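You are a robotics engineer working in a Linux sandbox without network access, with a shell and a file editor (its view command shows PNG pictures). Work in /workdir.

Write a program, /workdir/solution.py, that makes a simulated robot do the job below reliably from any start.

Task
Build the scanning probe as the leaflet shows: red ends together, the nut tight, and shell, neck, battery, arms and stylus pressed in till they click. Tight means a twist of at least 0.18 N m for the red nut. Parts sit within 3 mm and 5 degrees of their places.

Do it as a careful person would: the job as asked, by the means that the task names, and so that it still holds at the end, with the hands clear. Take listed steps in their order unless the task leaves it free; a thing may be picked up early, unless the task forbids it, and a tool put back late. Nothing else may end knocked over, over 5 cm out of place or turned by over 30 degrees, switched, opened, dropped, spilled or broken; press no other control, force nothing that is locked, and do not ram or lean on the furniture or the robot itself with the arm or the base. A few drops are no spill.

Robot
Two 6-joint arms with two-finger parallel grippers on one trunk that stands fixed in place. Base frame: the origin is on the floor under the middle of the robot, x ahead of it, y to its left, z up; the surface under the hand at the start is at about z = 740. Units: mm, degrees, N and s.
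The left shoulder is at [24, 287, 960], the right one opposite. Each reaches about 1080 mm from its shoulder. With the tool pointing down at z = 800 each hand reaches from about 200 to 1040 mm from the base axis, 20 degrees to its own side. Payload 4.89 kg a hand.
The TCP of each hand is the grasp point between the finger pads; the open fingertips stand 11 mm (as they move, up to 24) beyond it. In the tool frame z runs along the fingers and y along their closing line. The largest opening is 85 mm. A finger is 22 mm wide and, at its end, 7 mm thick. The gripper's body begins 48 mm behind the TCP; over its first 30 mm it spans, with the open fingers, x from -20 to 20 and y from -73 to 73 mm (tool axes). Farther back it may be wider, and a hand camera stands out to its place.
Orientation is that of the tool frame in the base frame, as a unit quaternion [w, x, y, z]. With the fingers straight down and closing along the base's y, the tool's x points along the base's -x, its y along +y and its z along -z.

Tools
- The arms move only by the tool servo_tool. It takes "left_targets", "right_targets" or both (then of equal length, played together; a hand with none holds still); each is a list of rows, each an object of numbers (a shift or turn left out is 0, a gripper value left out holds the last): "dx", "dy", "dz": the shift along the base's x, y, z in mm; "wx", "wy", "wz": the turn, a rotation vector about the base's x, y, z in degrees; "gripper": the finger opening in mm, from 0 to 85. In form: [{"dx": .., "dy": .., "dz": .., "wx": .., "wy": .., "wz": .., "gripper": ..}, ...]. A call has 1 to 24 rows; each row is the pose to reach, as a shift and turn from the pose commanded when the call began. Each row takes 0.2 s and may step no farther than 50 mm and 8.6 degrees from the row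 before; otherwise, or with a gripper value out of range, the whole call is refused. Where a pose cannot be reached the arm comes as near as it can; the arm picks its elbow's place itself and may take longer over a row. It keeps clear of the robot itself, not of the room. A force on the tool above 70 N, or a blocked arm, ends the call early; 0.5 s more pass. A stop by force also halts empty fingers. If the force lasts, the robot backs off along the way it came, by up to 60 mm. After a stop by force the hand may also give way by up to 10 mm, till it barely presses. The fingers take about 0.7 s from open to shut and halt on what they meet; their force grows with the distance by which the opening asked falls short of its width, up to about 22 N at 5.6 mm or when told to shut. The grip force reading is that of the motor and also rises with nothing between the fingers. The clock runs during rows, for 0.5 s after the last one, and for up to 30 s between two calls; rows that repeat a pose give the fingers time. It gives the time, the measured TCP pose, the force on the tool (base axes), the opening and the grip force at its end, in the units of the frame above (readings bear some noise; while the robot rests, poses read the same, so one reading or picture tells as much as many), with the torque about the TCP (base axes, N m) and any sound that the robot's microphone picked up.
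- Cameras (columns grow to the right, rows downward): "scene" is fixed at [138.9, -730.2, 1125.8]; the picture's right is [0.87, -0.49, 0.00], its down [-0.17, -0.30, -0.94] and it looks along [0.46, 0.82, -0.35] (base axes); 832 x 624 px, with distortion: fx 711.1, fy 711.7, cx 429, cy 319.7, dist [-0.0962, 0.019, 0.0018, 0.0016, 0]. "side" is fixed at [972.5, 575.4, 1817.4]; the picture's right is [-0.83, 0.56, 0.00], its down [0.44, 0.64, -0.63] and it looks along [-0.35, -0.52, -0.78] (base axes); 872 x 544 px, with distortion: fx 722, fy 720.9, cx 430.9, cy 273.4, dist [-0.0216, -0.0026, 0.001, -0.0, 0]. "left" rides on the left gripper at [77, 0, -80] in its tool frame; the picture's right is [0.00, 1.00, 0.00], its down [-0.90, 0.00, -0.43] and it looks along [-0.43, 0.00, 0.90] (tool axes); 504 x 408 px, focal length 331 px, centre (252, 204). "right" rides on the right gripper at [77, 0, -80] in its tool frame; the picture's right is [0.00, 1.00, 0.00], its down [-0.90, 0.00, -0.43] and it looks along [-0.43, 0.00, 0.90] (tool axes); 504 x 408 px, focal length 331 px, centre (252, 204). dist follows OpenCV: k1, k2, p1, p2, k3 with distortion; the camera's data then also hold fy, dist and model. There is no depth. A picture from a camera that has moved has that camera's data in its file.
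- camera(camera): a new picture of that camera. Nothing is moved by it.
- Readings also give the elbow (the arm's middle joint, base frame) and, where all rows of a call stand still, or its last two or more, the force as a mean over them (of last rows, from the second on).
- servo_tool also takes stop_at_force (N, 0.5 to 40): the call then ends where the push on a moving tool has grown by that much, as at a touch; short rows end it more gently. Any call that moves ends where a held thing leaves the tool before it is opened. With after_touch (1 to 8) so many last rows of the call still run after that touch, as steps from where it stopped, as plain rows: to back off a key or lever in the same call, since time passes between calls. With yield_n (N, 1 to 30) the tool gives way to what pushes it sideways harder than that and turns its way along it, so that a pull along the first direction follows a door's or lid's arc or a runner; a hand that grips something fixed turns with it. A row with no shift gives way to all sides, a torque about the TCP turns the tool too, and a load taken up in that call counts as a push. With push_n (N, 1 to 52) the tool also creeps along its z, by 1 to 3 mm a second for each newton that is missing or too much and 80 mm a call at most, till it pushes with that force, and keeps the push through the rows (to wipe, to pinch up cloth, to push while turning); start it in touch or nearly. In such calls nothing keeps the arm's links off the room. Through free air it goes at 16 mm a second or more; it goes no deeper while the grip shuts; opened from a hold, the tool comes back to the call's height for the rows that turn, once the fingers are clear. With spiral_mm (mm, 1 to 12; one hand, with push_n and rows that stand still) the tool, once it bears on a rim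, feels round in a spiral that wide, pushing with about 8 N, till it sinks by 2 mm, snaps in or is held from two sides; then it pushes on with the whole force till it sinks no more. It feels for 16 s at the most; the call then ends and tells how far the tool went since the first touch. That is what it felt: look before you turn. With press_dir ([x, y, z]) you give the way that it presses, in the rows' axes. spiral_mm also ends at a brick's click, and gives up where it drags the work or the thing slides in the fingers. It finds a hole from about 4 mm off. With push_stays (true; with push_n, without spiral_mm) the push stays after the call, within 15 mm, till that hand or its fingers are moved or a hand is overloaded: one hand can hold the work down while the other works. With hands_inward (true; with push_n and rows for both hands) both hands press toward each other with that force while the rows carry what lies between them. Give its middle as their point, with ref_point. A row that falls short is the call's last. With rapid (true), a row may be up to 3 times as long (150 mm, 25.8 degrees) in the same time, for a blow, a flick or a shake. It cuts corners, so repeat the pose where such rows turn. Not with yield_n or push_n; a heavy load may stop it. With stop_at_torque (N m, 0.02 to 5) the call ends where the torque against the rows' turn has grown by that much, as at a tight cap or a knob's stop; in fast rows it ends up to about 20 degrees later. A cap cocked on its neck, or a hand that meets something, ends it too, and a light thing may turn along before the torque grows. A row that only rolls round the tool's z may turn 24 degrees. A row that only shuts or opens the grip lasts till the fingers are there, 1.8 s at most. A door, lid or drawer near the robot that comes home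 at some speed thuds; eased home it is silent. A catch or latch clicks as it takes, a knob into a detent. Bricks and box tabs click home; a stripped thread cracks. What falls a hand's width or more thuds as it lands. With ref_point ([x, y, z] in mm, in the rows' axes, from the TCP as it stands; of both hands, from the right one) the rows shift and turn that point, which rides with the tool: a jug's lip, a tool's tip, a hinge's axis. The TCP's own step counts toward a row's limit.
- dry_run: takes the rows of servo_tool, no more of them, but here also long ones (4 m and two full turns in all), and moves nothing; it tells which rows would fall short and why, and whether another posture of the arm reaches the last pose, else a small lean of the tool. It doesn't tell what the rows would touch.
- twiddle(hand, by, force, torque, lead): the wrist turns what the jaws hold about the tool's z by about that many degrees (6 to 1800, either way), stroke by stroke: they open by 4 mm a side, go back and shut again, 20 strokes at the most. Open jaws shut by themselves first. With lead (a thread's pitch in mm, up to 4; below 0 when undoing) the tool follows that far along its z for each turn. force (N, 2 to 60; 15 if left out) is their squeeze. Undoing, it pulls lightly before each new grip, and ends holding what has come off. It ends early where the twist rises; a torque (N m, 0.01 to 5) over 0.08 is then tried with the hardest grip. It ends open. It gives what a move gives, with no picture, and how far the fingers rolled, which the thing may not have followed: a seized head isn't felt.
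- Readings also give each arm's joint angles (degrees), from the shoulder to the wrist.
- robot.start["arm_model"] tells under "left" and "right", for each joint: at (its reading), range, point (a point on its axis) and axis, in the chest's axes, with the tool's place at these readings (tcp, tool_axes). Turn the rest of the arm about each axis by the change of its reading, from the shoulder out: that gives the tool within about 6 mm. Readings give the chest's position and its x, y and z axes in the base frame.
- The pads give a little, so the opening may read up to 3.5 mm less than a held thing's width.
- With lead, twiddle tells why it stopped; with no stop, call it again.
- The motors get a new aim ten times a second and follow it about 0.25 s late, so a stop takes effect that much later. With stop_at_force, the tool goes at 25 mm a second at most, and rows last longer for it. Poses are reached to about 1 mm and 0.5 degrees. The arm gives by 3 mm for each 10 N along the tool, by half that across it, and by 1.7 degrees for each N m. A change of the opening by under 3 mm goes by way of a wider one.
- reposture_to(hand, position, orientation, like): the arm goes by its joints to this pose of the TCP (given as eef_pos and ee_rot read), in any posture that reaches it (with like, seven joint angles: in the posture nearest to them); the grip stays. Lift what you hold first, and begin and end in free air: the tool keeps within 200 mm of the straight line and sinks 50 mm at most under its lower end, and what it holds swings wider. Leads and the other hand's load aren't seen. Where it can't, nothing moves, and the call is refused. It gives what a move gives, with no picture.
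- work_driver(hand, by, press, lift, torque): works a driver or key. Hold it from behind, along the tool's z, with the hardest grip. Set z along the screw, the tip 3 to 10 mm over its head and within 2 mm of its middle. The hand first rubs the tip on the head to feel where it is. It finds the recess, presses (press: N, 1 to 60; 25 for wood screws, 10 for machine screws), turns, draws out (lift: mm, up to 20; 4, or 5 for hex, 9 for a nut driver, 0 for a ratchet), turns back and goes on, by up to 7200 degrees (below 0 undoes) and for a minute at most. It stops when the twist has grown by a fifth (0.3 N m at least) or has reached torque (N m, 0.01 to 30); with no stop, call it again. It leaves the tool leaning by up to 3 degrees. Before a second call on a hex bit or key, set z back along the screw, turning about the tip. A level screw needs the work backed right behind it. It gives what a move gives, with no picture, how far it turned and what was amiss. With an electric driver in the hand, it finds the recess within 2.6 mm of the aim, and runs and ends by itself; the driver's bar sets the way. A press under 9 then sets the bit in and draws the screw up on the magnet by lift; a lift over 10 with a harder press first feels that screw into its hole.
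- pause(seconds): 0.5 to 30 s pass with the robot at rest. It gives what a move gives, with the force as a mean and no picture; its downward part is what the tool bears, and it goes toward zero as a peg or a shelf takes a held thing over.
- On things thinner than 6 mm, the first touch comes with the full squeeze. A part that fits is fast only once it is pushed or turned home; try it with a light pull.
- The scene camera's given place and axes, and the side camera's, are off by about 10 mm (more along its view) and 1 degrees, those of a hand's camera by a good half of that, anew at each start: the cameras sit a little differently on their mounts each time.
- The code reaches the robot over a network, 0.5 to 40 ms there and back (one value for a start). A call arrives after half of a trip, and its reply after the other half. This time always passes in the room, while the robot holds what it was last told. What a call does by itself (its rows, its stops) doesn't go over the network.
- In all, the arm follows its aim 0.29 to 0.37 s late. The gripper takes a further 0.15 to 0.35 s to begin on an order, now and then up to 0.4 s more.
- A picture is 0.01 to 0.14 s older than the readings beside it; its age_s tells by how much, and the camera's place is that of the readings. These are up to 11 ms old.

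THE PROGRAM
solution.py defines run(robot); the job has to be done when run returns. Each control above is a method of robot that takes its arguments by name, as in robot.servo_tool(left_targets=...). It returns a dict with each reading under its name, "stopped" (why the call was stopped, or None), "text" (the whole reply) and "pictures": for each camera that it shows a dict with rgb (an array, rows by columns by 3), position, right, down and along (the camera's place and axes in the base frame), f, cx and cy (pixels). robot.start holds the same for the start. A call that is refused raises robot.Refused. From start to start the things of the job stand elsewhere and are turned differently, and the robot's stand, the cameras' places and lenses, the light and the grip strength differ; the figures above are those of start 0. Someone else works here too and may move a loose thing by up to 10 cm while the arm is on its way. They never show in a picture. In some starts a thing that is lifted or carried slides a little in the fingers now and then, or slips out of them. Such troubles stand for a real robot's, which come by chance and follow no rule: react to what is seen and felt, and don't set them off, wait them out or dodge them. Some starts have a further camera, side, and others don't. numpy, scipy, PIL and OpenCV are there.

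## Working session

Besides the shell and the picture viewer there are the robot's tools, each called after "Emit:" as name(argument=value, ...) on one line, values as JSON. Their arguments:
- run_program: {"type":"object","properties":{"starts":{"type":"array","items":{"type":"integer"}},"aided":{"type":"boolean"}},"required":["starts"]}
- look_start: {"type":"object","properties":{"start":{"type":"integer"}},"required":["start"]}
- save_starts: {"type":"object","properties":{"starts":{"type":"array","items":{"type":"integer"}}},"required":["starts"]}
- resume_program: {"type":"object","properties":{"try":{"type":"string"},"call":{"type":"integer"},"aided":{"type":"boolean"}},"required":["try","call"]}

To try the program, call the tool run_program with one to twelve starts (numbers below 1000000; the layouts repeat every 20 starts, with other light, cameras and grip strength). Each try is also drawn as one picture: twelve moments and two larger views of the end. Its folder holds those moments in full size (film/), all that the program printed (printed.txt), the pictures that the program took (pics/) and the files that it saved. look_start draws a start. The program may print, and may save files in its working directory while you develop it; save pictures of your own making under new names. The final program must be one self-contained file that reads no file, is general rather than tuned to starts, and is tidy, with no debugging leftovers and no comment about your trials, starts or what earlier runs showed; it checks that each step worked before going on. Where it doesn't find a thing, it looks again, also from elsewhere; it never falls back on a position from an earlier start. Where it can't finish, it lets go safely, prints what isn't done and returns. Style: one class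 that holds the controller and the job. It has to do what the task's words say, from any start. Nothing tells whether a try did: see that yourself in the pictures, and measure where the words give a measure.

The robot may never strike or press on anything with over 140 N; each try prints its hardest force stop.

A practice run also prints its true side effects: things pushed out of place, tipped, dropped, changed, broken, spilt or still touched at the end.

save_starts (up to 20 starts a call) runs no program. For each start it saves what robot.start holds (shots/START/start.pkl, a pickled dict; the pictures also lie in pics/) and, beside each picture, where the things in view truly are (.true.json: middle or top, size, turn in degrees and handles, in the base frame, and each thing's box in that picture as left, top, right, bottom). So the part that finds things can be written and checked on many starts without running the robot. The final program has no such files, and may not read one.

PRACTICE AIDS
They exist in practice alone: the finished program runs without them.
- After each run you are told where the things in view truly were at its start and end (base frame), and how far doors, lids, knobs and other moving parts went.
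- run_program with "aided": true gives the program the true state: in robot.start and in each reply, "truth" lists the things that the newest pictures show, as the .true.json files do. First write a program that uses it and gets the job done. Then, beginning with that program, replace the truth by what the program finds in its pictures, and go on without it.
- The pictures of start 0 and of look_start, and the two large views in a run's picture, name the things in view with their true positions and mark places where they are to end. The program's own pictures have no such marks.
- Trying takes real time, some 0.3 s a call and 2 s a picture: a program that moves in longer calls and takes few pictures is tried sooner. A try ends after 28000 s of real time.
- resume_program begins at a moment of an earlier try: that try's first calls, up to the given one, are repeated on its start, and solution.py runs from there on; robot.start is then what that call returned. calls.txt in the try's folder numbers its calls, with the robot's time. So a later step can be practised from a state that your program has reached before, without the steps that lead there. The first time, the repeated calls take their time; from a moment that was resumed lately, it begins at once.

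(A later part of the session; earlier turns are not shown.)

```bash
cd /workdir/dev; cat src/a_head.py src/c_class.py
```

```text
"""Builds the scanning probe of the leaflet, working from the two hand cameras and from touch.

Poses are 4 x 4 matrices in the base frame (mm, degrees). A part is modelled as a few convex
solids. It is found by matching the colours of that model and measured by matching its edges.
"""
import re
from functools import lru_cache
from itertools import product

import cv2
import numpy as np
from numpy.linalg import inv, norm
from scipy.spatial import cKDTree
from scipy.spatial.transform import Rotation

TABLE = 740.0
SIDE = {"left": 1, "right": -1}
UP = np.array([0.0, 0.0, 1.0])
LYING, ON_SIDE, UPSIDE_DOWN = (0, 90, 0), (90, 0, 0), (180, 0, 0)
ROUGHLY = 50  # how far a hand may fall short of a pose that needn't be exact
STIFFNESS = 2.5  # N for each mm that the hand is held back from its aim
BARE, TAKEN, PLAIN, DARK, RED, BLUE, GREEN, YELLOW, ORANGE, ANY = range(1, 11)
SURE, LIKELY = 0.42, 0.25  # a search ends at the first score and fails under the second
STATIONS = (480, 330), (700, 330), (700, 110), (480, 110)  # whence each hand looks over its side of the table
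FURTHER_STATIONS = (380, 20), (380, 460), (600, 220), (780, 220)
SHOULDERS = {hand: np.array([60, 420 * side, 960]) for hand, side in SIDE.items()}
WRIST = (0, 0, -242)  # in the tool frame
CHART_CORNER, CHART_CELL, CHART_SHAPE = np.array([150.0, -700.0]), 2.5, (560, 400)

# How far a fit may shift and turn a pose, along and about x, y and z.
ON_TABLE = (5, 5, 0.05, 0.02, 0.02, 5)
UNTURNED = (5, 5, 0.05, 0.02, 0.02, 0.02)
UNTOUCHED = (1, 1, 0.05, 0.02, 0.02, 0.15)
PERCHED = (5, 5, 3, 6, 6, 5)
IN_FINGERS = (0.8, 0.5, 0.6, 0.2, 1.0, 0.5)
IN_SOCKET = (0.6, 0.6, 0.6, 1, 1, 1.5)
ON_PEG = (0.6, 0.6, 0.2, 0.02, 0.02, 1.5)


class Record:
    """A bundle of named values."""

    def __init__(self, **values):
        vars(self).update(values)


def pose(at=(0, 0, 0), spin=(0, 0, 0)):
    matrix = np.eye(4)
    matrix[:3, :3] = Rotation.from_rotvec(np.array(spin, float), degrees=True).as_matrix()
    matrix[:3, 3] = at
    return matrix


def turned(yaw, at=(0, 0, 0)):
    return pose(at, (0, 0, yaw))


def pointing(at, yaw, lean=0):
    """A tool pose with the fingers down; a lean below 0 tips the hand toward its camera's side."""
    return turned(yaw, at) @ pose(spin=(0, 180 + lean, 0))


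def posed(stance):
    """The tool pose for a place, a lean about two level axes and a yaw."""
    return turned(stance[5], stance[:3]) @ pose(spin=(*stance[3:5], 0)) @ pose(spin=(0, 180, 0))


def shifted(matrix, by):
    return pose(by) @ matrix


def at_level(matrix, level):
    return shifted(matrix, UP * (level - matrix[2, 3]))


def moved(matrix, points):
    return np.asarray(points) @ matrix[:3, :3].T + matrix[:3, 3]


def about(point, spin):
    """The motion that turns things round this point."""
    return pose(point, spin) @ pose(-np.asarray(point))


def levelled(matrix):
    """The pose, turned by the least that brings one of its axes upright."""
    axis = matrix[:3, np.abs(matrix[2, :3]).argmax()]
    hinge = np.cross(axis, UP) * np.sign(axis[2])
    return about(matrix[:3, 3], unit(hinge) * np.degrees(np.arcsin(norm(hinge)))) @ matrix


def unrolled(matrix):
    """The pose, rolled about its x axis till its y axis is level."""
    return matrix @ pose(spin=(-np.degrees(np.arctan2(matrix[2, 1], matrix[2, 2])), 0, 0))


def spin_of(matrix):
    return Rotation.from_matrix(matrix[:3, :3]).as_rotvec(degrees=True)


def yaw_of(matrix):
    return np.degrees(np.arctan2(matrix[1, 0], matrix[0, 0]))


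def apart(first, second):
    """The distance and the angle between two poses."""
    return norm(first[:3, 3] - second[:3, 3]), norm(spin_of(inv(first) @ second))


def wrapped(angle):
    return (angle + 180) % 360 - 180


def unit(vectors):
    return vectors / np.maximum(norm(vectors, axis=-1, keepdims=True), 1e-12)


def ramp(values, zero, one):
    return np.clip((values - zero) / (one - zero), 0, 1)


def grid(xs, ys):
    return np.stack(np.meshgrid(xs, ys, indexing="ij"), -1).reshape(-1, 2)


def square(span, step):
    """Offsets on a square grid."""
    steps = np.arange(-span, span + 0.1, step)
    return grid(steps, steps)


def score(match):
    return match.score


def thinned(items, most):
    return items[np.linspace(0, len(items) - 1, min(len(items), most)).astype(int)]


def passing(solid, start, ways):
    """Which of the rays from start come near the solid."""
    return (ways @ (solid.middle - start)) ** 2 > norm(solid.middle - start) ** 2 - solid.radius ** 2


def finger_reach(width):
    """How far the fingertips stand beyond the TCP at this opening."""
    return 24 - 57 * (1 - np.sqrt(1 - (width / 114 - 0.1) ** 2))


def lowest_tip(tool, width):
    """The level of the fingers' lowest corner when they hold something this wide."""
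    return tool[2, 3] + finger_reach(width) * tool[2, 2] - 12 * abs(tool[2, 0])


def rectangle(length, width, corner=0.0):
    x, y, cut = length / 2, width / 2, max(corner, 0.01)
    half = np.array([(x, y - cut), (x - cut, y), (cut - x, y), (-x, y - cut)])
    return np.r_[half, -half]


def circle(radius):
    angles = np.radians(np.arange(0, 360, 15))
    return np.c_[np.cos(angles), np.sin(angles)] * radius * 1.005


def loft(sections, at=(0, 0, 0), spin=(0, 0, 0), top=PLAIN, side=ANY, shade=DARK, creases=()):
    """A convex solid through (outline, height) sections; the edges of crease sections always show."""
    frame = pose(at, spin)
    rings = moved(frame, [np.c_[outline, np.full(len(outline), z)] for outline, z in sections])
    following = np.roll(rings, -1, 1)
    walls = unit(np.cross(following[1:] - rings[:-1], rings[1:] - following[:-1]))
    lid = np.broadcast_to(frame[:3, 2], rings[:1].shape)
    faces = np.r_[-lid, walls, lid]
    edges = np.stack([np.r_[rings, rings[:-1]], np.r_[following, rings[1:]],
                      np.r_[faces[:-1], walls], np.r_[faces[1:], np.roll(walls, 1, 1)]], 2)
    creased = np.zeros(edges.shape[:2], bool)
    creased[list(creases)] = True
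    corners = rings.reshape(-1, 3)
    normals = np.r_[walls.reshape(-1, 3), -lid[0, :1], lid[0, :1]]
    return Record(corners=corners, edges=edges.reshape(-1, 4, 3), creased=creased.ravel(), normals=normals,
                  levels=(corners @ normals.T).max(0), middle=corners.mean(0),
                  radius=norm(corners - corners.mean(0), axis=1).max(), top=top, side=side, shade=shade)


def bevelled(outline, low, high, bevel, foot, **looks):
    sections = [(outline(0), low + foot), (outline(0), high - bevel)]
    return loft([(outline(foot), low)] * (foot > 0) + sections + [(outline(bevel), high)] * (bevel > 0), **looks)


def box(length, width, low, high, bevel=0.0, foot=0.0, corner=0.0, **looks):
    return bevelled(lambda inset: rectangle(length - 2 * inset, width - 2 * inset, corner - inset),
                    low, high, bevel, foot, **looks)


def rod(radius, low, high, bevel=0.0, foot=0.0, **looks):
    return bevelled(lambda inset: circle(radius - inset), low, high, bevel, foot, **looks)


def decal(outline, height, **looks):
    return loft([(outline, height), (outline, height + 0.02)], **looks)


def cradle(rails, radius, width, height):
    """A pale stand for a lying rod: a plate with two rails across, each with a post on either side of the rod."""
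    solids = [box(np.ptp(rails) + 10, width, -height, 4.3 - height, at=(np.mean(rails), 0, 0), shade=PLAIN)]
    for x in rails:
        solids += [box(5.5, width, 4.3 - height, -radius, at=(x, 0, 0), shade=PLAIN)]
        solids += [box(5, 4, -radius, 0, at=(x, side * (radius + 3), 0), shade=PLAIN) for side in (1, -1)]
    return solids


def fingers(opening):
    """The fingers and their links at this opening, in the tool frame."""
    half, tip = opening / 2, finger_reach(opening)
    return [box(thick, out - half, -80, tip - back, at=(0, side * (out + half) / 2, 0)) for side in (1, -1)
            for thick, out, back in ((24, half + 9, 0), (29, half + 17, 18), (32, half + 40, 36), (40, 85, 52))]


@lru_cache(None)
def underside(opening):
    """Points all over what a hand, with its camera, turns toward the table, and up the walls of its bulk."""
    bulk, points = [box(90, 90, -200, -78), box(80, 56, -110, -58, at=(65, 0, 0))], []
    for solid in fingers(opening) + bulk:
        low, high = solid.corners.min(0), solid.corners.max(0)
        spots = grid(*(np.linspace(low[axis], high[axis], int(high[axis] - low[axis]) // 7 + 2) for axis in (0, 1)))
        rim = spots[((spots == low[:2]) | (spots == high[:2])).any(1)]
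        points.append(np.c_[spots, np.full(len(spots), high[2])])
        points += [np.c_[rim, np.full(len(rim), z)] for z in np.arange(low[2], high[2] - 9, 20) if solid in bulk]
    return np.concatenate(points)


def grasp_at(tool, width, gap=14):
    """A tool pose in a part's frame, the part's width there, and the opening with which the fingers go round it."""
    return Record(pose=tool, width=width, opening=round(width + gap))


def from_above(tips, width, yaws=(0,)):
    """Grasps with the fingertips this high over the part's underside."""
    return [grasp_at(pointing((0, 0, tips + finger_reach(width)), yaw), width) for yaw in yaws]


def from_behind(x, depth, width, lean):
    """A leaning grasp on a lying rod, with the fingers' lower corner at x and this far under the axis."""
    return [grasp_at(pointing((x, 0, -depth), 0, lean) @ pose((-11, 0, -finger_reach(width))), width)]


def kind(solids, grasps, seats, depth, sides=1, clear=None, clicks=False, cue=None, rests=((0, 0, 0),),
         stand=(), way_in=-UP, peek=0, falls=()):
    """A kind of part: it looks alike from so many sides, meets its socket's rim depth short of its seat,
    is free of everything at clear, waits at rests (on a stand, if any) and can topple by the turns in falls."""
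    return Record(solids=solids, grasps=grasps, seats=seats, depth=depth, sides=sides, clear=clear or depth,
                  clicks=clicks, cue=cue, rests=[pose(rest) for rest in rests], stand=list(stand),
                  way_in=np.array(way_in, float), is_rod=bool(way_in[0]), peek=peek, falls=list(falls))


# Offsets at which a socket is tried, the nearest first.
FEELERS = [(radius * np.cos(angle), radius * np.sin(angle)) for radius, count in ((0, 1), (1, 6), (2, 9))
           for angle in np.linspace(0, 2 * np.pi, count, endpoint=False)]
PITCH, THREAD = 1.25, 6.5  # the nut's pitch, and how far over its seat it meets the thread
NECK_X, HUB_Z = -32.3, 123.6
HALF_HUB, ARM_Z = 22.9, HUB_Z + 11
SHELL_FROM_ABOVE, SHELL_FROM_THE_FRONT = pointing((50, 0, 64), 180), pointing((62, 0, 54), 180, -40)
KINDS = {
    "camera": kind(
        [box(30, 30, 0, 28.8, 1.4, 1.4, 1.4), rod(9, 28.8, 30.4, top=BLUE, side=BLUE),
         decal(circle(10), -0.02, top=ANY)],
        from_above(12, 30), [pose((42.1, 0, 21.2))], 7, sides=4, cue=BLUE, falls=[ON_SIDE, UPSIDE_DOWN]),
    "board": kind(
        [box(4.1, 33.8, 0, 32, 0.6, 0.6, 0.6, top=GREEN, side=GREEN), box(4.5, 14, 13.8, 26, top=PLAIN),
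         box(4.3, 30.5, 1, 7, top=YELLOW)],
        from_above(13, 4, [90]), [pose((0, 0, 21.2))], 9, sides=2, cue=GREEN, rests=[(0, 0, 4)],
        stand=[box(39.7, 47.9, -4, 0.9), box(11.2, 41.4, 0.9, 9.7, side=PLAIN)], falls=[LYING]),
    "shell": kind(
        [box(139.6, 55.4, 0, 43.9, 2.1), decal(rectangle(132, 48), -0.02, top=ANY),
         box(34.5, 34.5, 43.9, 51.5, at=(-32.5, 0, 0), creases=[1]),
         decal(rectangle(29.6, 29.6), 51.3, at=(-32.5, 0, 0)),
         box(55, 40.7, 43.9, 49.8, at=(35, 0, 0), top=ANY, creases=[1]),
         decal(rectangle(51, 35.7), 49.6, at=(35, 0, 0)),
         box(17.4, 24.1, 12.2, 36.3, 0.9, 0.9, 0.9, at=(76.5, 0, 0), top=RED, side=RED),
         decal(circle(4.4), 85.2, at=(0, 0, 24.3), spin=LYING, top=ANY)],
        from_above(15, 56, [0, 180]), [pose((0, 0, 16))], 5.3, clear=38, clicks=True, peek=70,
        falls=[ON_SIDE, (-90, 0, 0), (0, -90, 0), UPSIDE_DOWN]),
    "stylus": kind(
        [rod(3, -9.6, 0, 0.8, spin=LYING),
         loft([(circle(2), -43.4), (circle(8.1), -37.5), (circle(8.4), -10.4), (circle(7.8), -9.6)], spin=LYING),
         rod(1.7, -76, -43.4, spin=LYING, top=ANY),
         loft([(circle(2.9 * np.cos(angle)), 2.9 * np.sin(angle) - 75.8) for angle in np.linspace(-1.2, 1.2, 5)],
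              spin=LYING, top=RED, side=RED)],
        from_behind(-27.9, 3.5, 16, -39.5), [turned(180, (75.6, 0, 40.3))], 9.6, clicks=True, rests=[(30, 0, 24.2)],
        stand=cradle((-14, -34), 8.3, 37, 24.2), way_in=(1, 0, 0)),
    "arm": kind(
        [rod(3.9, -11.4, 0, 0.6, spin=LYING),
         loft([(circle(7.2), -22.9), (circle(9.1), -12.2), (circle(8.6), -11.4)], spin=LYING, top=DARK, side=DARK),
         rod(6.4, -71.7, -23.3, spin=LYING, top=DARK, side=DARK),
         rod(8.7, -91, -71.7, 1.2, 0.3, spin=LYING, top=TAKEN)]
        + [rod(4.9, 8, 9, at=(-82, 0, 0), spin=(roll, 0, 0), top=ANY) for roll in (0, 90, 180, 270)],
        from_behind(-52.7, 13, 14, -30),
        [turned(yaw, (NECK_X, 0, ARM_Z)) @ pose((11.4 - HALF_HUB, 0, 0)) for yaw in (270, 0, 90, 180)],
        11.4, clicks=True, rests=[(46, 50.3 * place, 23.4) for place in (1.5, 0.5, -0.5, -1.5)],
        stand=cradle((-27.5, -66), 6.4, 50, 23.4), way_in=(1, 0, 0)),
    "nut": kind(
        [rod(13.5, 5.5, 16.8, 1, 1, top=RED, side=RED), decal(circle(4.2), 16.8, top=DARK),
         rod(8.4, 0, 5.5, 0, 0.9, top=ANY)],
        from_above(4, 27), [pose((NECK_X, 0, HUB_Z + 22))], 14.4, sides=12, cue=RED,
        falls=[ON_SIDE, (48, 0, 0), UPSIDE_DOWN]),
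    "laser": kind(
        [rod(10.8, 0, 27.8, 0, 1.7, top=YELLOW, side=ANY), rod(10.7, 27.8, 30.3, top=RED, side=RED)],
        from_above(12, 22), [pose((-43, 0, 21.2))], 7, sides=12, cue=RED, falls=[ON_SIDE, UPSIDE_DOWN]),
    "base": kind(
        [box(140.2, 56.2, 0, 16.4, 0.8, 4.2, 3.4, top=ANY), box(131.1, 47.1, 16.4, 21.4, 1.5),
         rod(14.6, 21.4, 28.1, 0.6, at=(-43, 0, 0)), decal(circle(11.5), 27.9, at=(-43, 0, 0)),
         box(10.8, 41, 21.4, 30.3, creases=[1]), decal(rectangle(6.6, 36.3), 30.3),
         box(37, 37, 21.4, 28, at=(42.1, 0, 0)), decal(rectangle(32.6, 32.6), 27.8, at=(42.1, 0, 0))],
        from_above(3, 56, [0, 180]), [pose()], 0),
    "hub": kind(
        [box(45.6, 45.6, 0, 22.2, creases=[1]), decal(rectangle(11.7, 11.7), 22.2, top=DARK)]
        + [decal(circle(4.3), HALF_HUB, at=(0, 0, 10.9), spin=spin_of(turned(yaw) @ pose(spin=LYING)))
           for yaw in (0, 90, 180, 270)],
        from_above(5, 46), [pose((NECK_X, 0, HUB_Z))], 20, sides=4, clear=38, falls=[ON_SIDE]),
    "battery": kind(
        [box(48.1, 34.2, 0, 26.8, 2.6, 1.3, 3.2),
         box(48.7, 34.9, 18, 21.6, corner=3.1, top=ANY, side=ORANGE, creases=[1])],
        from_above(10, 34), [pose((35, 0, 59.5))], 6, sides=2, clicks=True, falls=[ON_SIDE, LYING, UPSIDE_DOWN]),
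    "neck": kind(
        [box(28.1, 28.1, 0, 10.8, 1.9, 1.9, 1.9, top=DARK, side=DARK), rod(14.3, 10.8, 64.7, 2.5, top=TAKEN, side=DARK),
         box(10.9, 10.9, 64.7, 84, 1, 0, 1, top=TAKEN), rod(3.8, 84, 100.5, 0.7)],
        from_above(66.5, 11), [pose((NECK_X, 0, 59.5))], 7.5, sides=4, clicks=True, cue=DARK, falls=[ON_SIDE]),
}
class ProbeBuilder:
    """The controller and the job."""

    def __init__(self, robot):
        self.robot, self.state = robot, robot.start
        self.mount = {hand: inv(self.tool(hand)) @ self.camera_pose(robot.start["pictures"][hand]) for hand in SIDE}
        self.mount_error = {hand: pose() for hand in SIDE}
        self.tint, self.sounds = {}, []
        self.loose, self.built, self.stands = [], [], []
        self.held, self.steadying = dict.fromkeys(SIDE), set()
        self.aim = {hand: self.tool(hand) for hand in SIDE}
        self.fixtures, self.open_table = np.zeros(CHART_SHAPE, np.float32), np.ones(CHART_SHAPE)

    # ---- Readings ----

    def order(self, control, **arguments):
        """Calls one of the robot's controls; tells why it stopped early, if it did."""
        self.state = self.listen(getattr(self.robot, control)(**arguments))
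        return self.state["stopped"]

    def listen(self, reply):
        self.sounds += re.findall(r"\w+", " ".join(re.findall(r"heard: (.*)", reply["text"])))
        return reply

    def tool(self, hand):
        w, x, y, z = self.state[hand + "_ee_rot"]
        return pose(self.state[hand + "_eef_pos"], Rotation.from_quat((x, y, z, w)).as_rotvec(degrees=True))

    def opening(self, hand):
        return self.state[hand + "_width"]

    def catches(self):
        """How many catches have been heard to take, less those heard to let go."""
        return self.sounds.count("snap") - self.sounds.count("pop")

    def force(self, hand):
        return np.array(self.state.get(hand + "_mean force") or self.state[hand + "_ft_force"], float)
```

```bash
cd /workdir/dev; cat src/b_see.py
```

```text
    # ---- Pictures ----

    def look(self, hand):
        return self.view_of(hand, self.listen(self.robot.camera(camera=hand))["pictures"][hand])

    @staticmethod
    def camera_pose(picture):
        matrix = pose(picture["position"])
        left, _, right = np.linalg.svd(np.c_[picture["right"], picture["down"], picture["along"]])
        matrix[:3, :3] = left @ right
        return matrix

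    def view_of(self, hand, picture):
        tool = self.tool(hand)
        return Record(hand=hand, camera=tool @ self.mount[hand], tool=tool, focal=picture["f"], colours=None,
                      centre=np.array([picture["cx"], picture["cy"]]) - 0.5,
                      sharp=cv2.GaussianBlur(picture["rgb"].astype(np.float32), (0, 0), 0.6),
                      fingers=Record(pose=tool, solids=fingers(self.opening(hand))))

    def eye(self, view):
        return view.camera @ self.mount_error[view.hand]

    def project(self, view, points):
        seen = moved(inv(self.eye(view)), points)
        return seen[..., :2] / np.maximum(seen[..., 2:], 5) * view.focal + view.centre

    @staticmethod
    def tones(view):
        """Brightness, blueness and greenness of each pixel, as logarithms."""
        mix = np.float32([[1 / 3, 1 / 3, 1 / 3], [-1, 0, 1], [-0.5, 1, -0.5]])
        return np.log(view.sharp + 6) @ mix.T

    def learn_tint(self, hand, views):
        """Notes the table's colour as this hand's camera shows it."""
        tones = np.concatenate([self.tones(view)[::4, ::4, 1:].reshape(-1, 2) for view in views])
        self.tint[hand] = np.median(tones[np.abs(tones[:, 0] - np.percentile(tones[:, 0], 70)) < 0.08], 0)

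    def colours(self, view):
        """How well each pixel shows each colour, judged against the table; the frame and fingers are unknown."""
        if view.colours is None:
            tones, tint = self.tones(view), self.tint[view.hand]
            blue, green = tones[..., 1] - tint[0], tones[..., 2] - tint[1]
            light = tones[..., 0] - np.percentile(tones[..., 0][np.abs(blue) <= max(0.06, np.abs(blue).min())], 60)
            maps = np.ones((ANY + 1,) + light.shape, np.float32)
            maps[BARE] = ramp(np.abs(blue), 0.2, 0.1) * ramp(np.abs(green), 0.12, 0.06) * ramp(light, -1.2, -0.8)
            maps[TAKEN] = 1 - maps[BARE]
            maps[PLAIN] = ramp(blue, -0.1, -0.2) * ramp(blue, -0.9, -0.7) * ramp(np.abs(green), 0.2, 0.1)
            maps[DARK] = ramp(light, -0.3, -0.7)
            maps[RED] = cv2.dilate(ramp(blue, -0.6, -0.9) * ramp(green, -0.05, -0.15), None)
            maps[BLUE] = ramp(blue, 0.05, 0.2)
            maps[GREEN] = cv2.dilate(ramp(green, 0.08, 0.2) * ramp(blue, -0.9, -0.7), None)
            maps[YELLOW] = ramp(green, 0.05, 0.15) * ramp(blue, -0.6, -0.8)
            maps[ORANGE] = cv2.dilate(ramp(blue, -0.55, -0.85), np.ones((5, 5)))
            unknown = np.ones(light.shape, np.uint8)
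            unknown[1:-1, 1:-1] = 0
            for solid in view.fingers.solids:
                self.paint(unknown, self.project(view, moved(view.tool, solid.corners)), 1)
            maps[:, unknown > 0] = 0.25
            view.colours = maps
        return view.colours

    def discount(self, view, bodies):
        """Lets known bodies pass for bare table in the picture, and their own colours count for half."""
        maps = self.colours(view)
        worth = np.ones_like(maps)
        for body in bodies:
            for solid in body.solids + body.stand:
                corners = moved(body.pose, solid.corners)
                if moved(inv(view.camera), corners)[:, 2].min() > 20:
                    self.paint(maps[BARE], self.project(view, corners), 1)
                    for colour in {TAKEN, PLAIN, solid.top, solid.side, solid.shade} - {ANY}:
                        self.paint(worth[colour], self.project(view, corners), 0.5)
        maps *= worth

    @staticmethod
    def paint(image, points, value):
        cv2.fillConvexPoly(image, cv2.convexHull(np.int32(np.round(points * 4))), value, shift=2)

    @staticmethod
    def sample(image, pixels, *layer):
        columns = np.clip(np.rint(pixels[..., 0]).astype(int), 0, image.shape[-1] - 1)
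        rows = np.clip(np.rint(pixels[..., 1]).astype(int), 0, image.shape[-2] - 1)
        return image[(*layer, rows, columns)]

    # ---- Finding things by their colours ----

    def surface(self, view, bodies, pixels):
        """The colour that the bodies should show at each pixel; faces that don't look up may mirror the table."""
        eye = self.eye(view)
        rays = np.c_[(pixels - view.centre) / view.focal, np.ones(len(pixels))] @ eye[:3, :3].T
        colours, depths = np.full(len(pixels), ANY), np.full(len(pixels), np.inf)
        for body in bodies:
            start, ways = moved(inv(body.pose), eye[:3, 3]), unit(rays) @ body.pose[:3, :3]
            for solid in body.solids + body.stand:
                near = np.flatnonzero(passing(solid, start, ways))
                slopes = ways[near] @ solid.normals.T + 1e-9
                crossings = (solid.levels - solid.normals @ start) / slopes
                entries = np.where(slopes < 0, crossings, 0)
                hit = entries.max(1) < np.minimum(np.where(slopes > 0, crossings, np.inf).min(1), depths[near])
                upward = solid.normals[entries[hit].argmax(1)] @ body.pose[2, :3] > 0.75
                colours[near[hit]], depths[near[hit]] = np.where(upward, solid.top, solid.side), entries[hit].max(1)
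        return colours

    def probes(self, view, bodies):
        """Pixels at which the bodies should show each colour, with a band of bare table round them."""
        solids = [moved(body.pose, solid.corners) for body in bodies for solid in body.solids + body.stand]
        cell = 1.5 * view.focal / norm(solids[0].mean(0) - view.camera[:3, 3])
        cells = self.project(view, np.concatenate(solids)) / cell
        origin = cells.min(0) - 6
        shape = np.zeros(np.clip(np.ptp(cells, axis=0)[::-1].astype(int) + 13, 1, 400), np.uint8)
        for outline in np.split(cells - origin, np.cumsum([len(corners) for corners in solids])[:-1]):
            self.paint(shape, outline, 1)
        gap = cv2.distanceTransform(1 - shape, cv2.DIST_L2, 3)
        band, inside = ((np.argwhere(mask)[:, ::-1] + origin) * cell for mask in ((gap > 1.2) & (gap < 4), gap == 0))
        inside = thinned(inside, 400)
        colours = self.surface(view, bodies, inside)
        colours[(colours == ORANGE) & (cell < 1.7)] = ANY
        groups = {BARE: band, **{colour: inside[colours == colour] for colour in range(TAKEN, ANY)}}
        return {colour: thinned(group, 50) for colour, group in groups.items() if len(group)}

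    def likeness(self, view, bodies, shifts=np.zeros((1, 2))):
        """How well the picture shows the bodies' colours, shifted by each of these steps in pixels."""
        logs, weights = np.zeros(len(shifts)), 0
        for colour, pixels in self.probes(view, bodies).items():
            hits = self.sample(self.colours(view), shifts[:, None] + pixels, colour).sum(1)
            weight = min(len(pixels) / 20, 1)
            logs, weights = logs + weight * np.log((hits + 1) / (len(pixels) + 1)), weights + weight
        return np.exp(2 * logs / max(weights, 2)) * (weights > 0)

    def buried(self, bodies, ground, spots=np.zeros((1, 2))):
        """The share of the bodies' core that would lie under a chart's heights, shifted to each of the spots."""
        points = thinned(self.outline(bodies), 80)
        core = 0.65 * points + 0.35 * points.mean(0) + 4 * UP
        return (self.charted(ground, spots[:, None] + core[:, :2]) > core[:, 2] - TABLE).mean(1)

    def sweep(self, views, bodies, spots, yaws, ground=None):
        """The best of these places and turns, over the ground if given, for bodies that are given round the origin."""
        points = np.c_[spots, np.full(len(spots), TABLE + self.outline(bodies)[:, 2].max() - 8)]
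        middle, at, scores = points.mean(0), (*spots.mean(0), TABLE), np.ones((len(yaws), len(spots)))
        if ground is not None:
            scores *= [self.buried(self.placed(bodies, turned(yaw, UP * TABLE)), ground, spots) < 0.2 for yaw in yaws]
        for view in views:
            shifts = self.project(view, points) - self.project(view, middle)
            scores *= [self.likeness(view, self.placed(bodies, turned(yaw, at)), shifts) for yaw in yaws]
        turn, spot = np.unravel_index(scores.argmax(), scores.shape)
        return Record(score=scores.max() ** (1 / len(views)), spot=spots[spot], yaw=yaws[turn],
                      views=views, bodies=bodies)

    def refine(self, rough, turn, others):
        """Narrows down a sweep's match, turned by so much more; rates it by its colours and its edges."""
        turns = rough.yaw + turn + (np.arange(-9, 10, 3) if self.sides(rough.bodies[0]) < 12 else np.zeros(1))
        fine = self.sweep(rough.views, rough.bodies, rough.spot + square(6, 1.5), turns)
        found = self.placed(rough.bodies, turned(fine.yaw, (*fine.spot, TABLE)))
        share = self.fit(rough.views, found, self.slack(found[0]), others=others, reaches=(4, 2))
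        return Record(score=fine.score * share, bodies=found, views=rough.views)

    def promise(self, view, bodies):
        """Rates each pixel as the bodies' middle: in a patch of about their size, with their colours nearby."""
        maps, outline = self.colours(view), np.float32(self.outline(bodies)[:, :2])
        scale = view.focal / (view.camera[2, 3] - TABLE)
        size = scale * np.sqrt(cv2.contourArea(cv2.convexHull(outline)))
        upright, cue = self.upright(bodies[0]), bodies[0].kind.cue
        thing = maps[cue if cue and upright else TAKEN]
        inner, outer = (cv2.blur(cv2.blur(thing, span), span)
                        for span in ((int(0.7 * size) | 1,) * 2, (int(1.8 * size) | 1,) * 2))
        rating = (inner - outer) * (maps[ANY] > 0.5)
        window = (int(2.4 * scale * norm(outline, axis=1).max()),) * 2
        for colour in {solid.side for solid in bodies[0].solids if upright} & {RED, BLUE, GREEN}:
            rating *= cv2.blur(np.float32(maps[colour] > 0.5), window) > 1e-6
        return rating

    def search(self, views, bodies, taken):
        """The likeliest pose, clear of the taken bodies, for bodies that are given round the origin."""
        outline, sides = self.outline(bodies), self.sides(bodies[0])
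        radius, level = norm(outline[:, :2], axis=1).max(), TABLE + 0.7 * outline[:, 2].max()
        yaws = np.arange(0, 360 / sides, 30 if sides == 12 else np.clip(600 / radius, 15, 22.5))
        pitch = np.clip(radius / 12, 3, 6)
        spots = grid(np.arange(200, 1080, pitch), np.arange(-650, 650, pitch))
        spots = spots[~self.covered(taken, spots, 8) & (self.charted(self.open_table, spots) > 0)]
        patches = []
        for view in views:
            pixels = self.project(view, np.c_[spots, np.full(len(spots), level)])
            rating = self.sample(self.promise(view, bodies), pixels)
            while rating.max() > 0.03:
                distance = norm(spots - spots[rating.argmax()], axis=1)
                patches.append((rating.max(), view, spots[distance < 12 + 0.4 * radius]))
                rating[distance < 12 + 0.8 * radius] = 0
        patches.sort(key=lambda patch: -patch[0])
        best, rough = Record(score=0.0, bodies=[]), []
        while patches and best.score < SURE:
            rough += [self.sweep([view], bodies, seeds, yaws) for _, view, seeds in patches[:24]]
            rough.sort(key=score, reverse=True)
            flips = (0, 180) if sides == 1 else (0,)
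            best = max([best] + [self.refine(match, flip, taken) for match in rough[:4] for flip in flips], key=score)
            patches, rough = patches[24:], rough[4:]
        return best

    def make_out(self, views, body, spot, others):
        """How the body lies near this spot, on the table or on one of the others, as pictures from all sides show."""
        for view in views:
            self.discount(view, others)
        ground, spots, rough = self.relief(others, 0), spot + square(45, 3), []
        perches = np.arange(0, self.charted(ground, spots).max() + 1, 7)
        for lie in self.lies(body):
            yaws = np.arange(0, 360 / self.sides(lie), 15 if self.sides(lie) < 12 else 30)
            for quarter in np.split(yaws, max(4 // self.sides(lie), 1)):
                matches = [self.sweep(views, self.placed([lie], pose(UP * perch)), spots, quarter, ground)
                           for perch in perches]
                rough += sorted(matches[1:], key=score)[-2:] + matches[:1]
        level = [self.refine(match, 0, others).bodies[0] for match in sorted(rough, key=score)[-16:]]
        matches = sorted((self.rate(views, lie, self.slack(lie), others, ground) for lie in level), key=score)
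        for tilts, match in product(((0,), (-15, 15), (-30, 30)), matches[-3:]):
            if max(map(score, matches)) < SURE or not any(tilts):
                middle, axes = self.outline(match.bodies).mean(0), match.bodies[0].pose[:3, body.kind.is_rod:3].T
                for spin in {tuple(tilt * axis) for tilt in tilts for axis in axes if abs(axis[2]) < 0.8}:
                    tilted, = self.placed(match.bodies, about(middle, spin))
                    matches.append(self.rate(views, tilted, PERCHED, others, ground))
        best = max(matches, key=score).bodies
        for step in (-8, -4, 0, 4, 8) if body.kind.sides == 1 else ():
            ahead, _, upward = best[0].pose[:3, :3].T
            reversed_, = self.placed(best, pose(step * ahead) @ about(self.centre(best[0]), 180 * upward))
            matches.append(self.rate(views, reversed_, PERCHED, others, ground))
        return max(matches, key=score)

    def rate(self, views, body, slack, others, ground):
        """Fits a fallen body and rates it by its edges, its colours and by how likely it is to lie like that."""
        share = self.fit(views, [body], slack, pose(self.outline([body]).mean(0)), others,
                         (9, 6, 4, 3, 2) if slack is PERCHED else (2,))
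        if body.kind.is_rod:
            body.pose = unrolled(body.pose)
        likeness = np.prod([self.likeness(view, [body]) for view in views]) ** (1 / len(views))
        odds = 0.85 ** ((slack is PERCHED) + (not self.upright(body)))
        return Record(score=share * likeness * odds * ramp(self.buried([body], ground)[0], 0.3, 0.05), bodies=[body])

    def refind(self, view, bodies, others, span):
        """Moves the bodies, as one, to where the picture shows them within span; returns how well it does."""
        sides, here = self.sides(bodies[0]), pose((*self.middle(bodies), TABLE))
        near = self.sweep([view], self.placed(bodies, inv(here)), here[:2, 3] + square(span, max(1.5, span / 16)),
                          range(-8, 9, 4) if sides < 12 else [0])
        turns = range(0, 90, 10) if (bodies[0].name, sides) == ("neck", 4) else {0, near.yaw}
        motions = [turned(turn, (*near.spot, TABLE)) @ inv(here) for turn in turns]
        return self.fit_best([view], bodies, motions, self.slack(bodies[0]), others, here, 1) * np.sqrt(near.score)

    @staticmethod
    def body(name, at, on_stand=False):
        return Record(name=name, kind=KINDS[name], solids=KINDS[name].solids, pose=at,
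                      stand=KINDS[name].stand if on_stand else [], astray=False, haunts=[], misses=[],
                      cramped=False, way=None, home=None)

    @staticmethod
    def upright(body):
        return body.pose[2, 2] > 0.9

    @staticmethod
    def sides(body):
        """From how many sides the body looks alike as it lies."""
        return body.kind.sides if abs(body.pose[2, 2]) > 0.9 else 1

    def slack(self, body):
        return ON_TABLE if self.sides(body) < 12 else UNTURNED

    def lies(self, body):
        """The body round the origin, in each way that it can come to rest."""
        return [self.body(body.name, self.resting(body, pose(spin=spin))) for spin in [(0, 0, 0)] + body.kind.falls]

    @staticmethod
    def resting(body, turn):
        """The pose in which the body, turned like this, rests with its middle over the origin."""
        corners = moved(turn, np.concatenate([solid.corners for solid in body.solids]))
        return shifted(turn, -(corners.min(0) + np.ptp(corners, axis=0) * (0.5, 0.5, 0)))

    @staticmethod
    def placed(bodies, motion):
        return [Record(**{**vars(body), "pose": motion @ body.pose}) for body in bodies]

    @staticmethod
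    def outline(bodies):
        """Points along all edges of the bodies and their stands."""
        points = [np.zeros((0, 3))]
        for body in bodies:
            ends = np.concatenate([solid.edges[:, :2] for solid in body.solids + body.stand])
            long = ends[norm(ends[:, 1] - ends[:, 0], axis=1) > 10]
            between = np.linspace(long[:, 0], long[:, 1], 12).reshape(-1, 3)
            points.append(moved(body.pose, np.r_[ends[::3, 0], between]))
        return np.concatenate(points)

    @staticmethod
    def centre(body):
        corners = np.concatenate([solid.corners for solid in body.solids])
        return moved(body.pose, (corners.min(0) + corners.max(0)) / 2)

    def middle(self, bodies):
        points = self.outline(bodies)[:, :2]
        return (points.min(0) + points.max(0)) / 2

    def covered(self, bodies, spots, margin):
        """Which of the spots on the table lie under one of the bodies."""
        under = np.zeros(len(spots), bool)
        for body in bodies:
            hull = cv2.convexHull(np.float32(self.outline([body])[:, :2]))
            low, high = hull.min((0, 1)) - margin, hull.max((0, 1)) + margin
            for index in np.flatnonzero(((spots > low) & (spots < high)).all(1)):
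                under[index] |= cv2.pointPolygonTest(hull, tuple(map(float, spots[index])), True) > -margin
        return under

    # ---- Measuring things by their edges ----

    def hidden(self, body, points, eye, inset):
        """Which of the points the body hides from the eye, with its solids shrunk by inset."""
        points, eye = moved(inv(body.pose), points), moved(inv(body.pose), eye)
        rays, hides = unit(points - eye), np.zeros(len(points), bool)
        for solid in body.solids + getattr(body, "stand", []):
            near = ~hides & passing(solid, eye, rays)
            here = points[near] @ solid.normals.T - solid.levels + inset
            there = solid.normals @ eye - solid.levels + inset
            cross = here / np.where(np.abs(here - there) < 1e-9, 1e-9, here - there)
            enter = np.where(here > 0, np.where(there > 0, 2, cross), 0).max(1)
            hides[near] = enter < np.where((there > 0) & (here <= 0), cross, 1).min(1)
        return hides

    def trace(self, view, body, others):
        """Points, three pixels apart, on the body's edges that the picture should show."""
        eye = self.eye(view)[:3, 3]
        edges = np.concatenate([solid.edges for solid in body.solids])
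        facing = np.einsum("efk,ek->ef", edges[:, 2:], moved(inv(body.pose), eye) - edges[:, 0]) > 0
        creased = np.concatenate([solid.creased for solid in body.solids])
        ends = edges[(facing[:, 0] != facing[:, 1]) | (creased & facing[:, 0]), :2]
        runs = np.diff(self.project(view, moved(body.pose, ends)), axis=1)[:, 0]
        lengths = np.minimum(norm(runs, axis=1), 600)
        stations = np.arange(1.5, lengths.sum(), 3)
        edge = np.searchsorted(np.cumsum(lengths), stations)
        back = ((np.cumsum(lengths)[edge] - stations) / lengths[edge])[:, None]
        points = ends[edge, 0] * back + ends[edge, 1] * (1 - back)
        world = moved(body.pose, points)
        pixels = self.project(view, world)
        seen = ((pixels > 4) & (pixels < 2 * view.centre - 4)).all(1)
        for other in [view.fingers] + others + [body]:
            seen[seen] = ~self.hidden(other, world[seen], eye, 0.25 if other is body else -0.7)
        return Record(view=view, body=body, points=points[seen], pixels=pixels[seen], along=unit(runs[edge[seen]]))

    @staticmethod
    def snap(trace, reach):
        """Finds, across each traced point, the nearest strong edge within reach pixels."""
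        trace.across = trace.along[:, ::-1] * (-1, 1)
        offsets = np.arange(-reach - 1, reach + 1.01, 0.25)
        line = trace.pixels[:, None] + offsets[:, None] * trace.across[:, None]
        profile = np.mean([cv2.remap(trace.view.sharp, np.float32(line + aside * trace.along[:, None]), None,
                                     cv2.INTER_CUBIC, borderMode=cv2.BORDER_REPLICATE) for aside in (-1, 0, 1)], 0)
        slope, offsets = norm(profile[:, 4:] - profile[:, :-4], axis=2), offsets[3:-3]
        before, here, after = slope[:, :-2], slope[:, 1:-1], slope[:, 2:]
        merit = ((here >= before) & (here > after)) * here * np.exp(-(1.06 * offsets / reach) ** 2)
        peak = np.arange(len(merit)), merit.argmax(1)
        bend = np.minimum(before[peak] - 2 * here[peak] + after[peak], -1e-6)
        trace.offset = offsets[peak[1]] + 0.25 * np.clip(0.5 * (before[peak] - after[peak]) / bend, -1, 1)
        contrast = here[peak] / np.sqrt(np.maximum(profile.mean((1, 2)), 25) / 100)
        trace.weight = ramp(contrast, 4, 16) * (merit[peak] > 0)
        trace.found = trace.pixels + trace.offset[:, None] * trace.across
        return trace

    def measure(self, views, bodies, others, reach):
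        traces = [self.trace(view, body, [other for other in bodies + others if other is not body])
                  for view in views for body in bodies]
        return [self.snap(trace, reach) for trace in traces if len(trace.points)]

    def residuals(self, trace, frame):
        """How far the found edges lie off the model, and how that grows as the body or the camera moves."""
        eye, world = self.eye(trace.view), moved(trace.body.pose, trace.points)
        seen = moved(inv(eye), world)
        slant = (seen[:, :2] / seen[:, 2:] * trace.across).sum(1)
        by_seen = np.c_[trace.across, -slant] * trace.view.focal / seen[:, 2:]
        by_frame = by_seen @ eye[:3, :3].T @ frame[:3, :3]
        by_body = np.c_[by_frame, np.radians(np.cross(moved(inv(frame), world), by_frame))]
        by_camera = np.c_[-by_seen, np.radians(np.cross(by_seen, seen))]
        return ((self.project(trace.view, world) - trace.found) * trace.across).sum(1), by_body, by_camera

    @staticmethod
    def trust(trace, errors, scale):
        weights = trace.weight / (1 + (errors / scale) ** 2) ** 2
        return weights / (1 + weights.sum() / 150)

    def fit(self, views, bodies, slack=ON_TABLE, frame=None, others=(), reaches=(6, 3, 2)):
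        """Moves the bodies, as one, onto their edges; returns the share of those that the pictures bear out."""
        frame = pose(bodies[0].pose[:3, 3]) if frame is None else frame
        starts, change, prior = [body.pose for body in bodies], np.zeros(6), np.array(slack, float) ** -2
        for reach in reaches:
            traces = self.measure(views, bodies, list(others), reach)
            for scale in (reach / 2, reach / 3, reach / 4):
                curvature, slope = np.diag(prior), prior * change
                for trace in traces:
                    errors, growth, _ = self.residuals(trace, frame)
                    weighted = growth.T * self.trust(trace, errors, scale)
                    curvature, slope = curvature + weighted @ growth, slope + weighted @ errors
                change = change - np.linalg.solve(curvature, slope)
                for body, start in zip(bodies, starts):
                    body.pose = frame @ pose(change[:3], change[3:]) @ inv(frame) @ start
        hits = sum(((trace.weight > 0.3) & (np.abs(self.residuals(trace, frame)[0]) < 0.8)).sum() for trace in traces)
        return hits / (sum(len(trace.points) for trace in traces) + 10)

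    def fit_best(self, views, bodies, motions, slack, others=(), frame=None, favour=1.15):
        """Fits the bodies from where they are, which is favoured, and after each motion; keeps the best fit."""
        tries = [self.placed(bodies, motion) for motion in [pose()] + motions]
        shares = [self.fit(views, found, slack, frame, others) for found in tries]
        best = np.argmax([favour * shares[0]] + shares[1:])
        if shares[best] > LIKELY:
            for body, found in zip(bodies, tries[best]):
                body.pose = found.pose
        return shares[best]

    def adjust_mount(self, hand, traces):
        """Finds the camera's true place on the hand, and those of the traced bodies, from all traces together."""
        bodies = list({id(trace.body): trace.body for trace in traces}.values())
        columns = {id(body): 6 + 6 * index + np.arange(6) for index, body in enumerate(bodies)}
        prior = np.r_[(5, 5, 8, 1, 1, 1), np.tile(ON_TABLE, len(bodies))] ** -2.0
        for scale in (30, 10, 3, 1, 0.6, 0.6):
            curvature, slope = np.diag(prior), np.zeros(len(prior))
            for trace in traces:
                errors, by_body, by_camera = self.residuals(trace, pose(trace.body.pose[:3, 3]))
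                growth, index = np.c_[by_camera, by_body], np.r_[:6, columns[id(trace.body)]]
                weighted = growth.T * self.trust(trace, errors, scale)
                curvature[np.ix_(index, index)] += weighted @ growth
                slope[index] += weighted @ errors
            change = -np.linalg.solve(curvature, slope)
            self.mount_error[hand] = self.mount_error[hand] @ pose(change[:3], change[3:6])
            for body in bodies:
                shift, spin = change[columns[id(body)]].reshape(2, 3)
                body.pose = pose(body.pose[:3, 3] + shift * (1, 1, 0), spin * UP) @ pose(-body.pose[:3, 3]) @ body.pose
```

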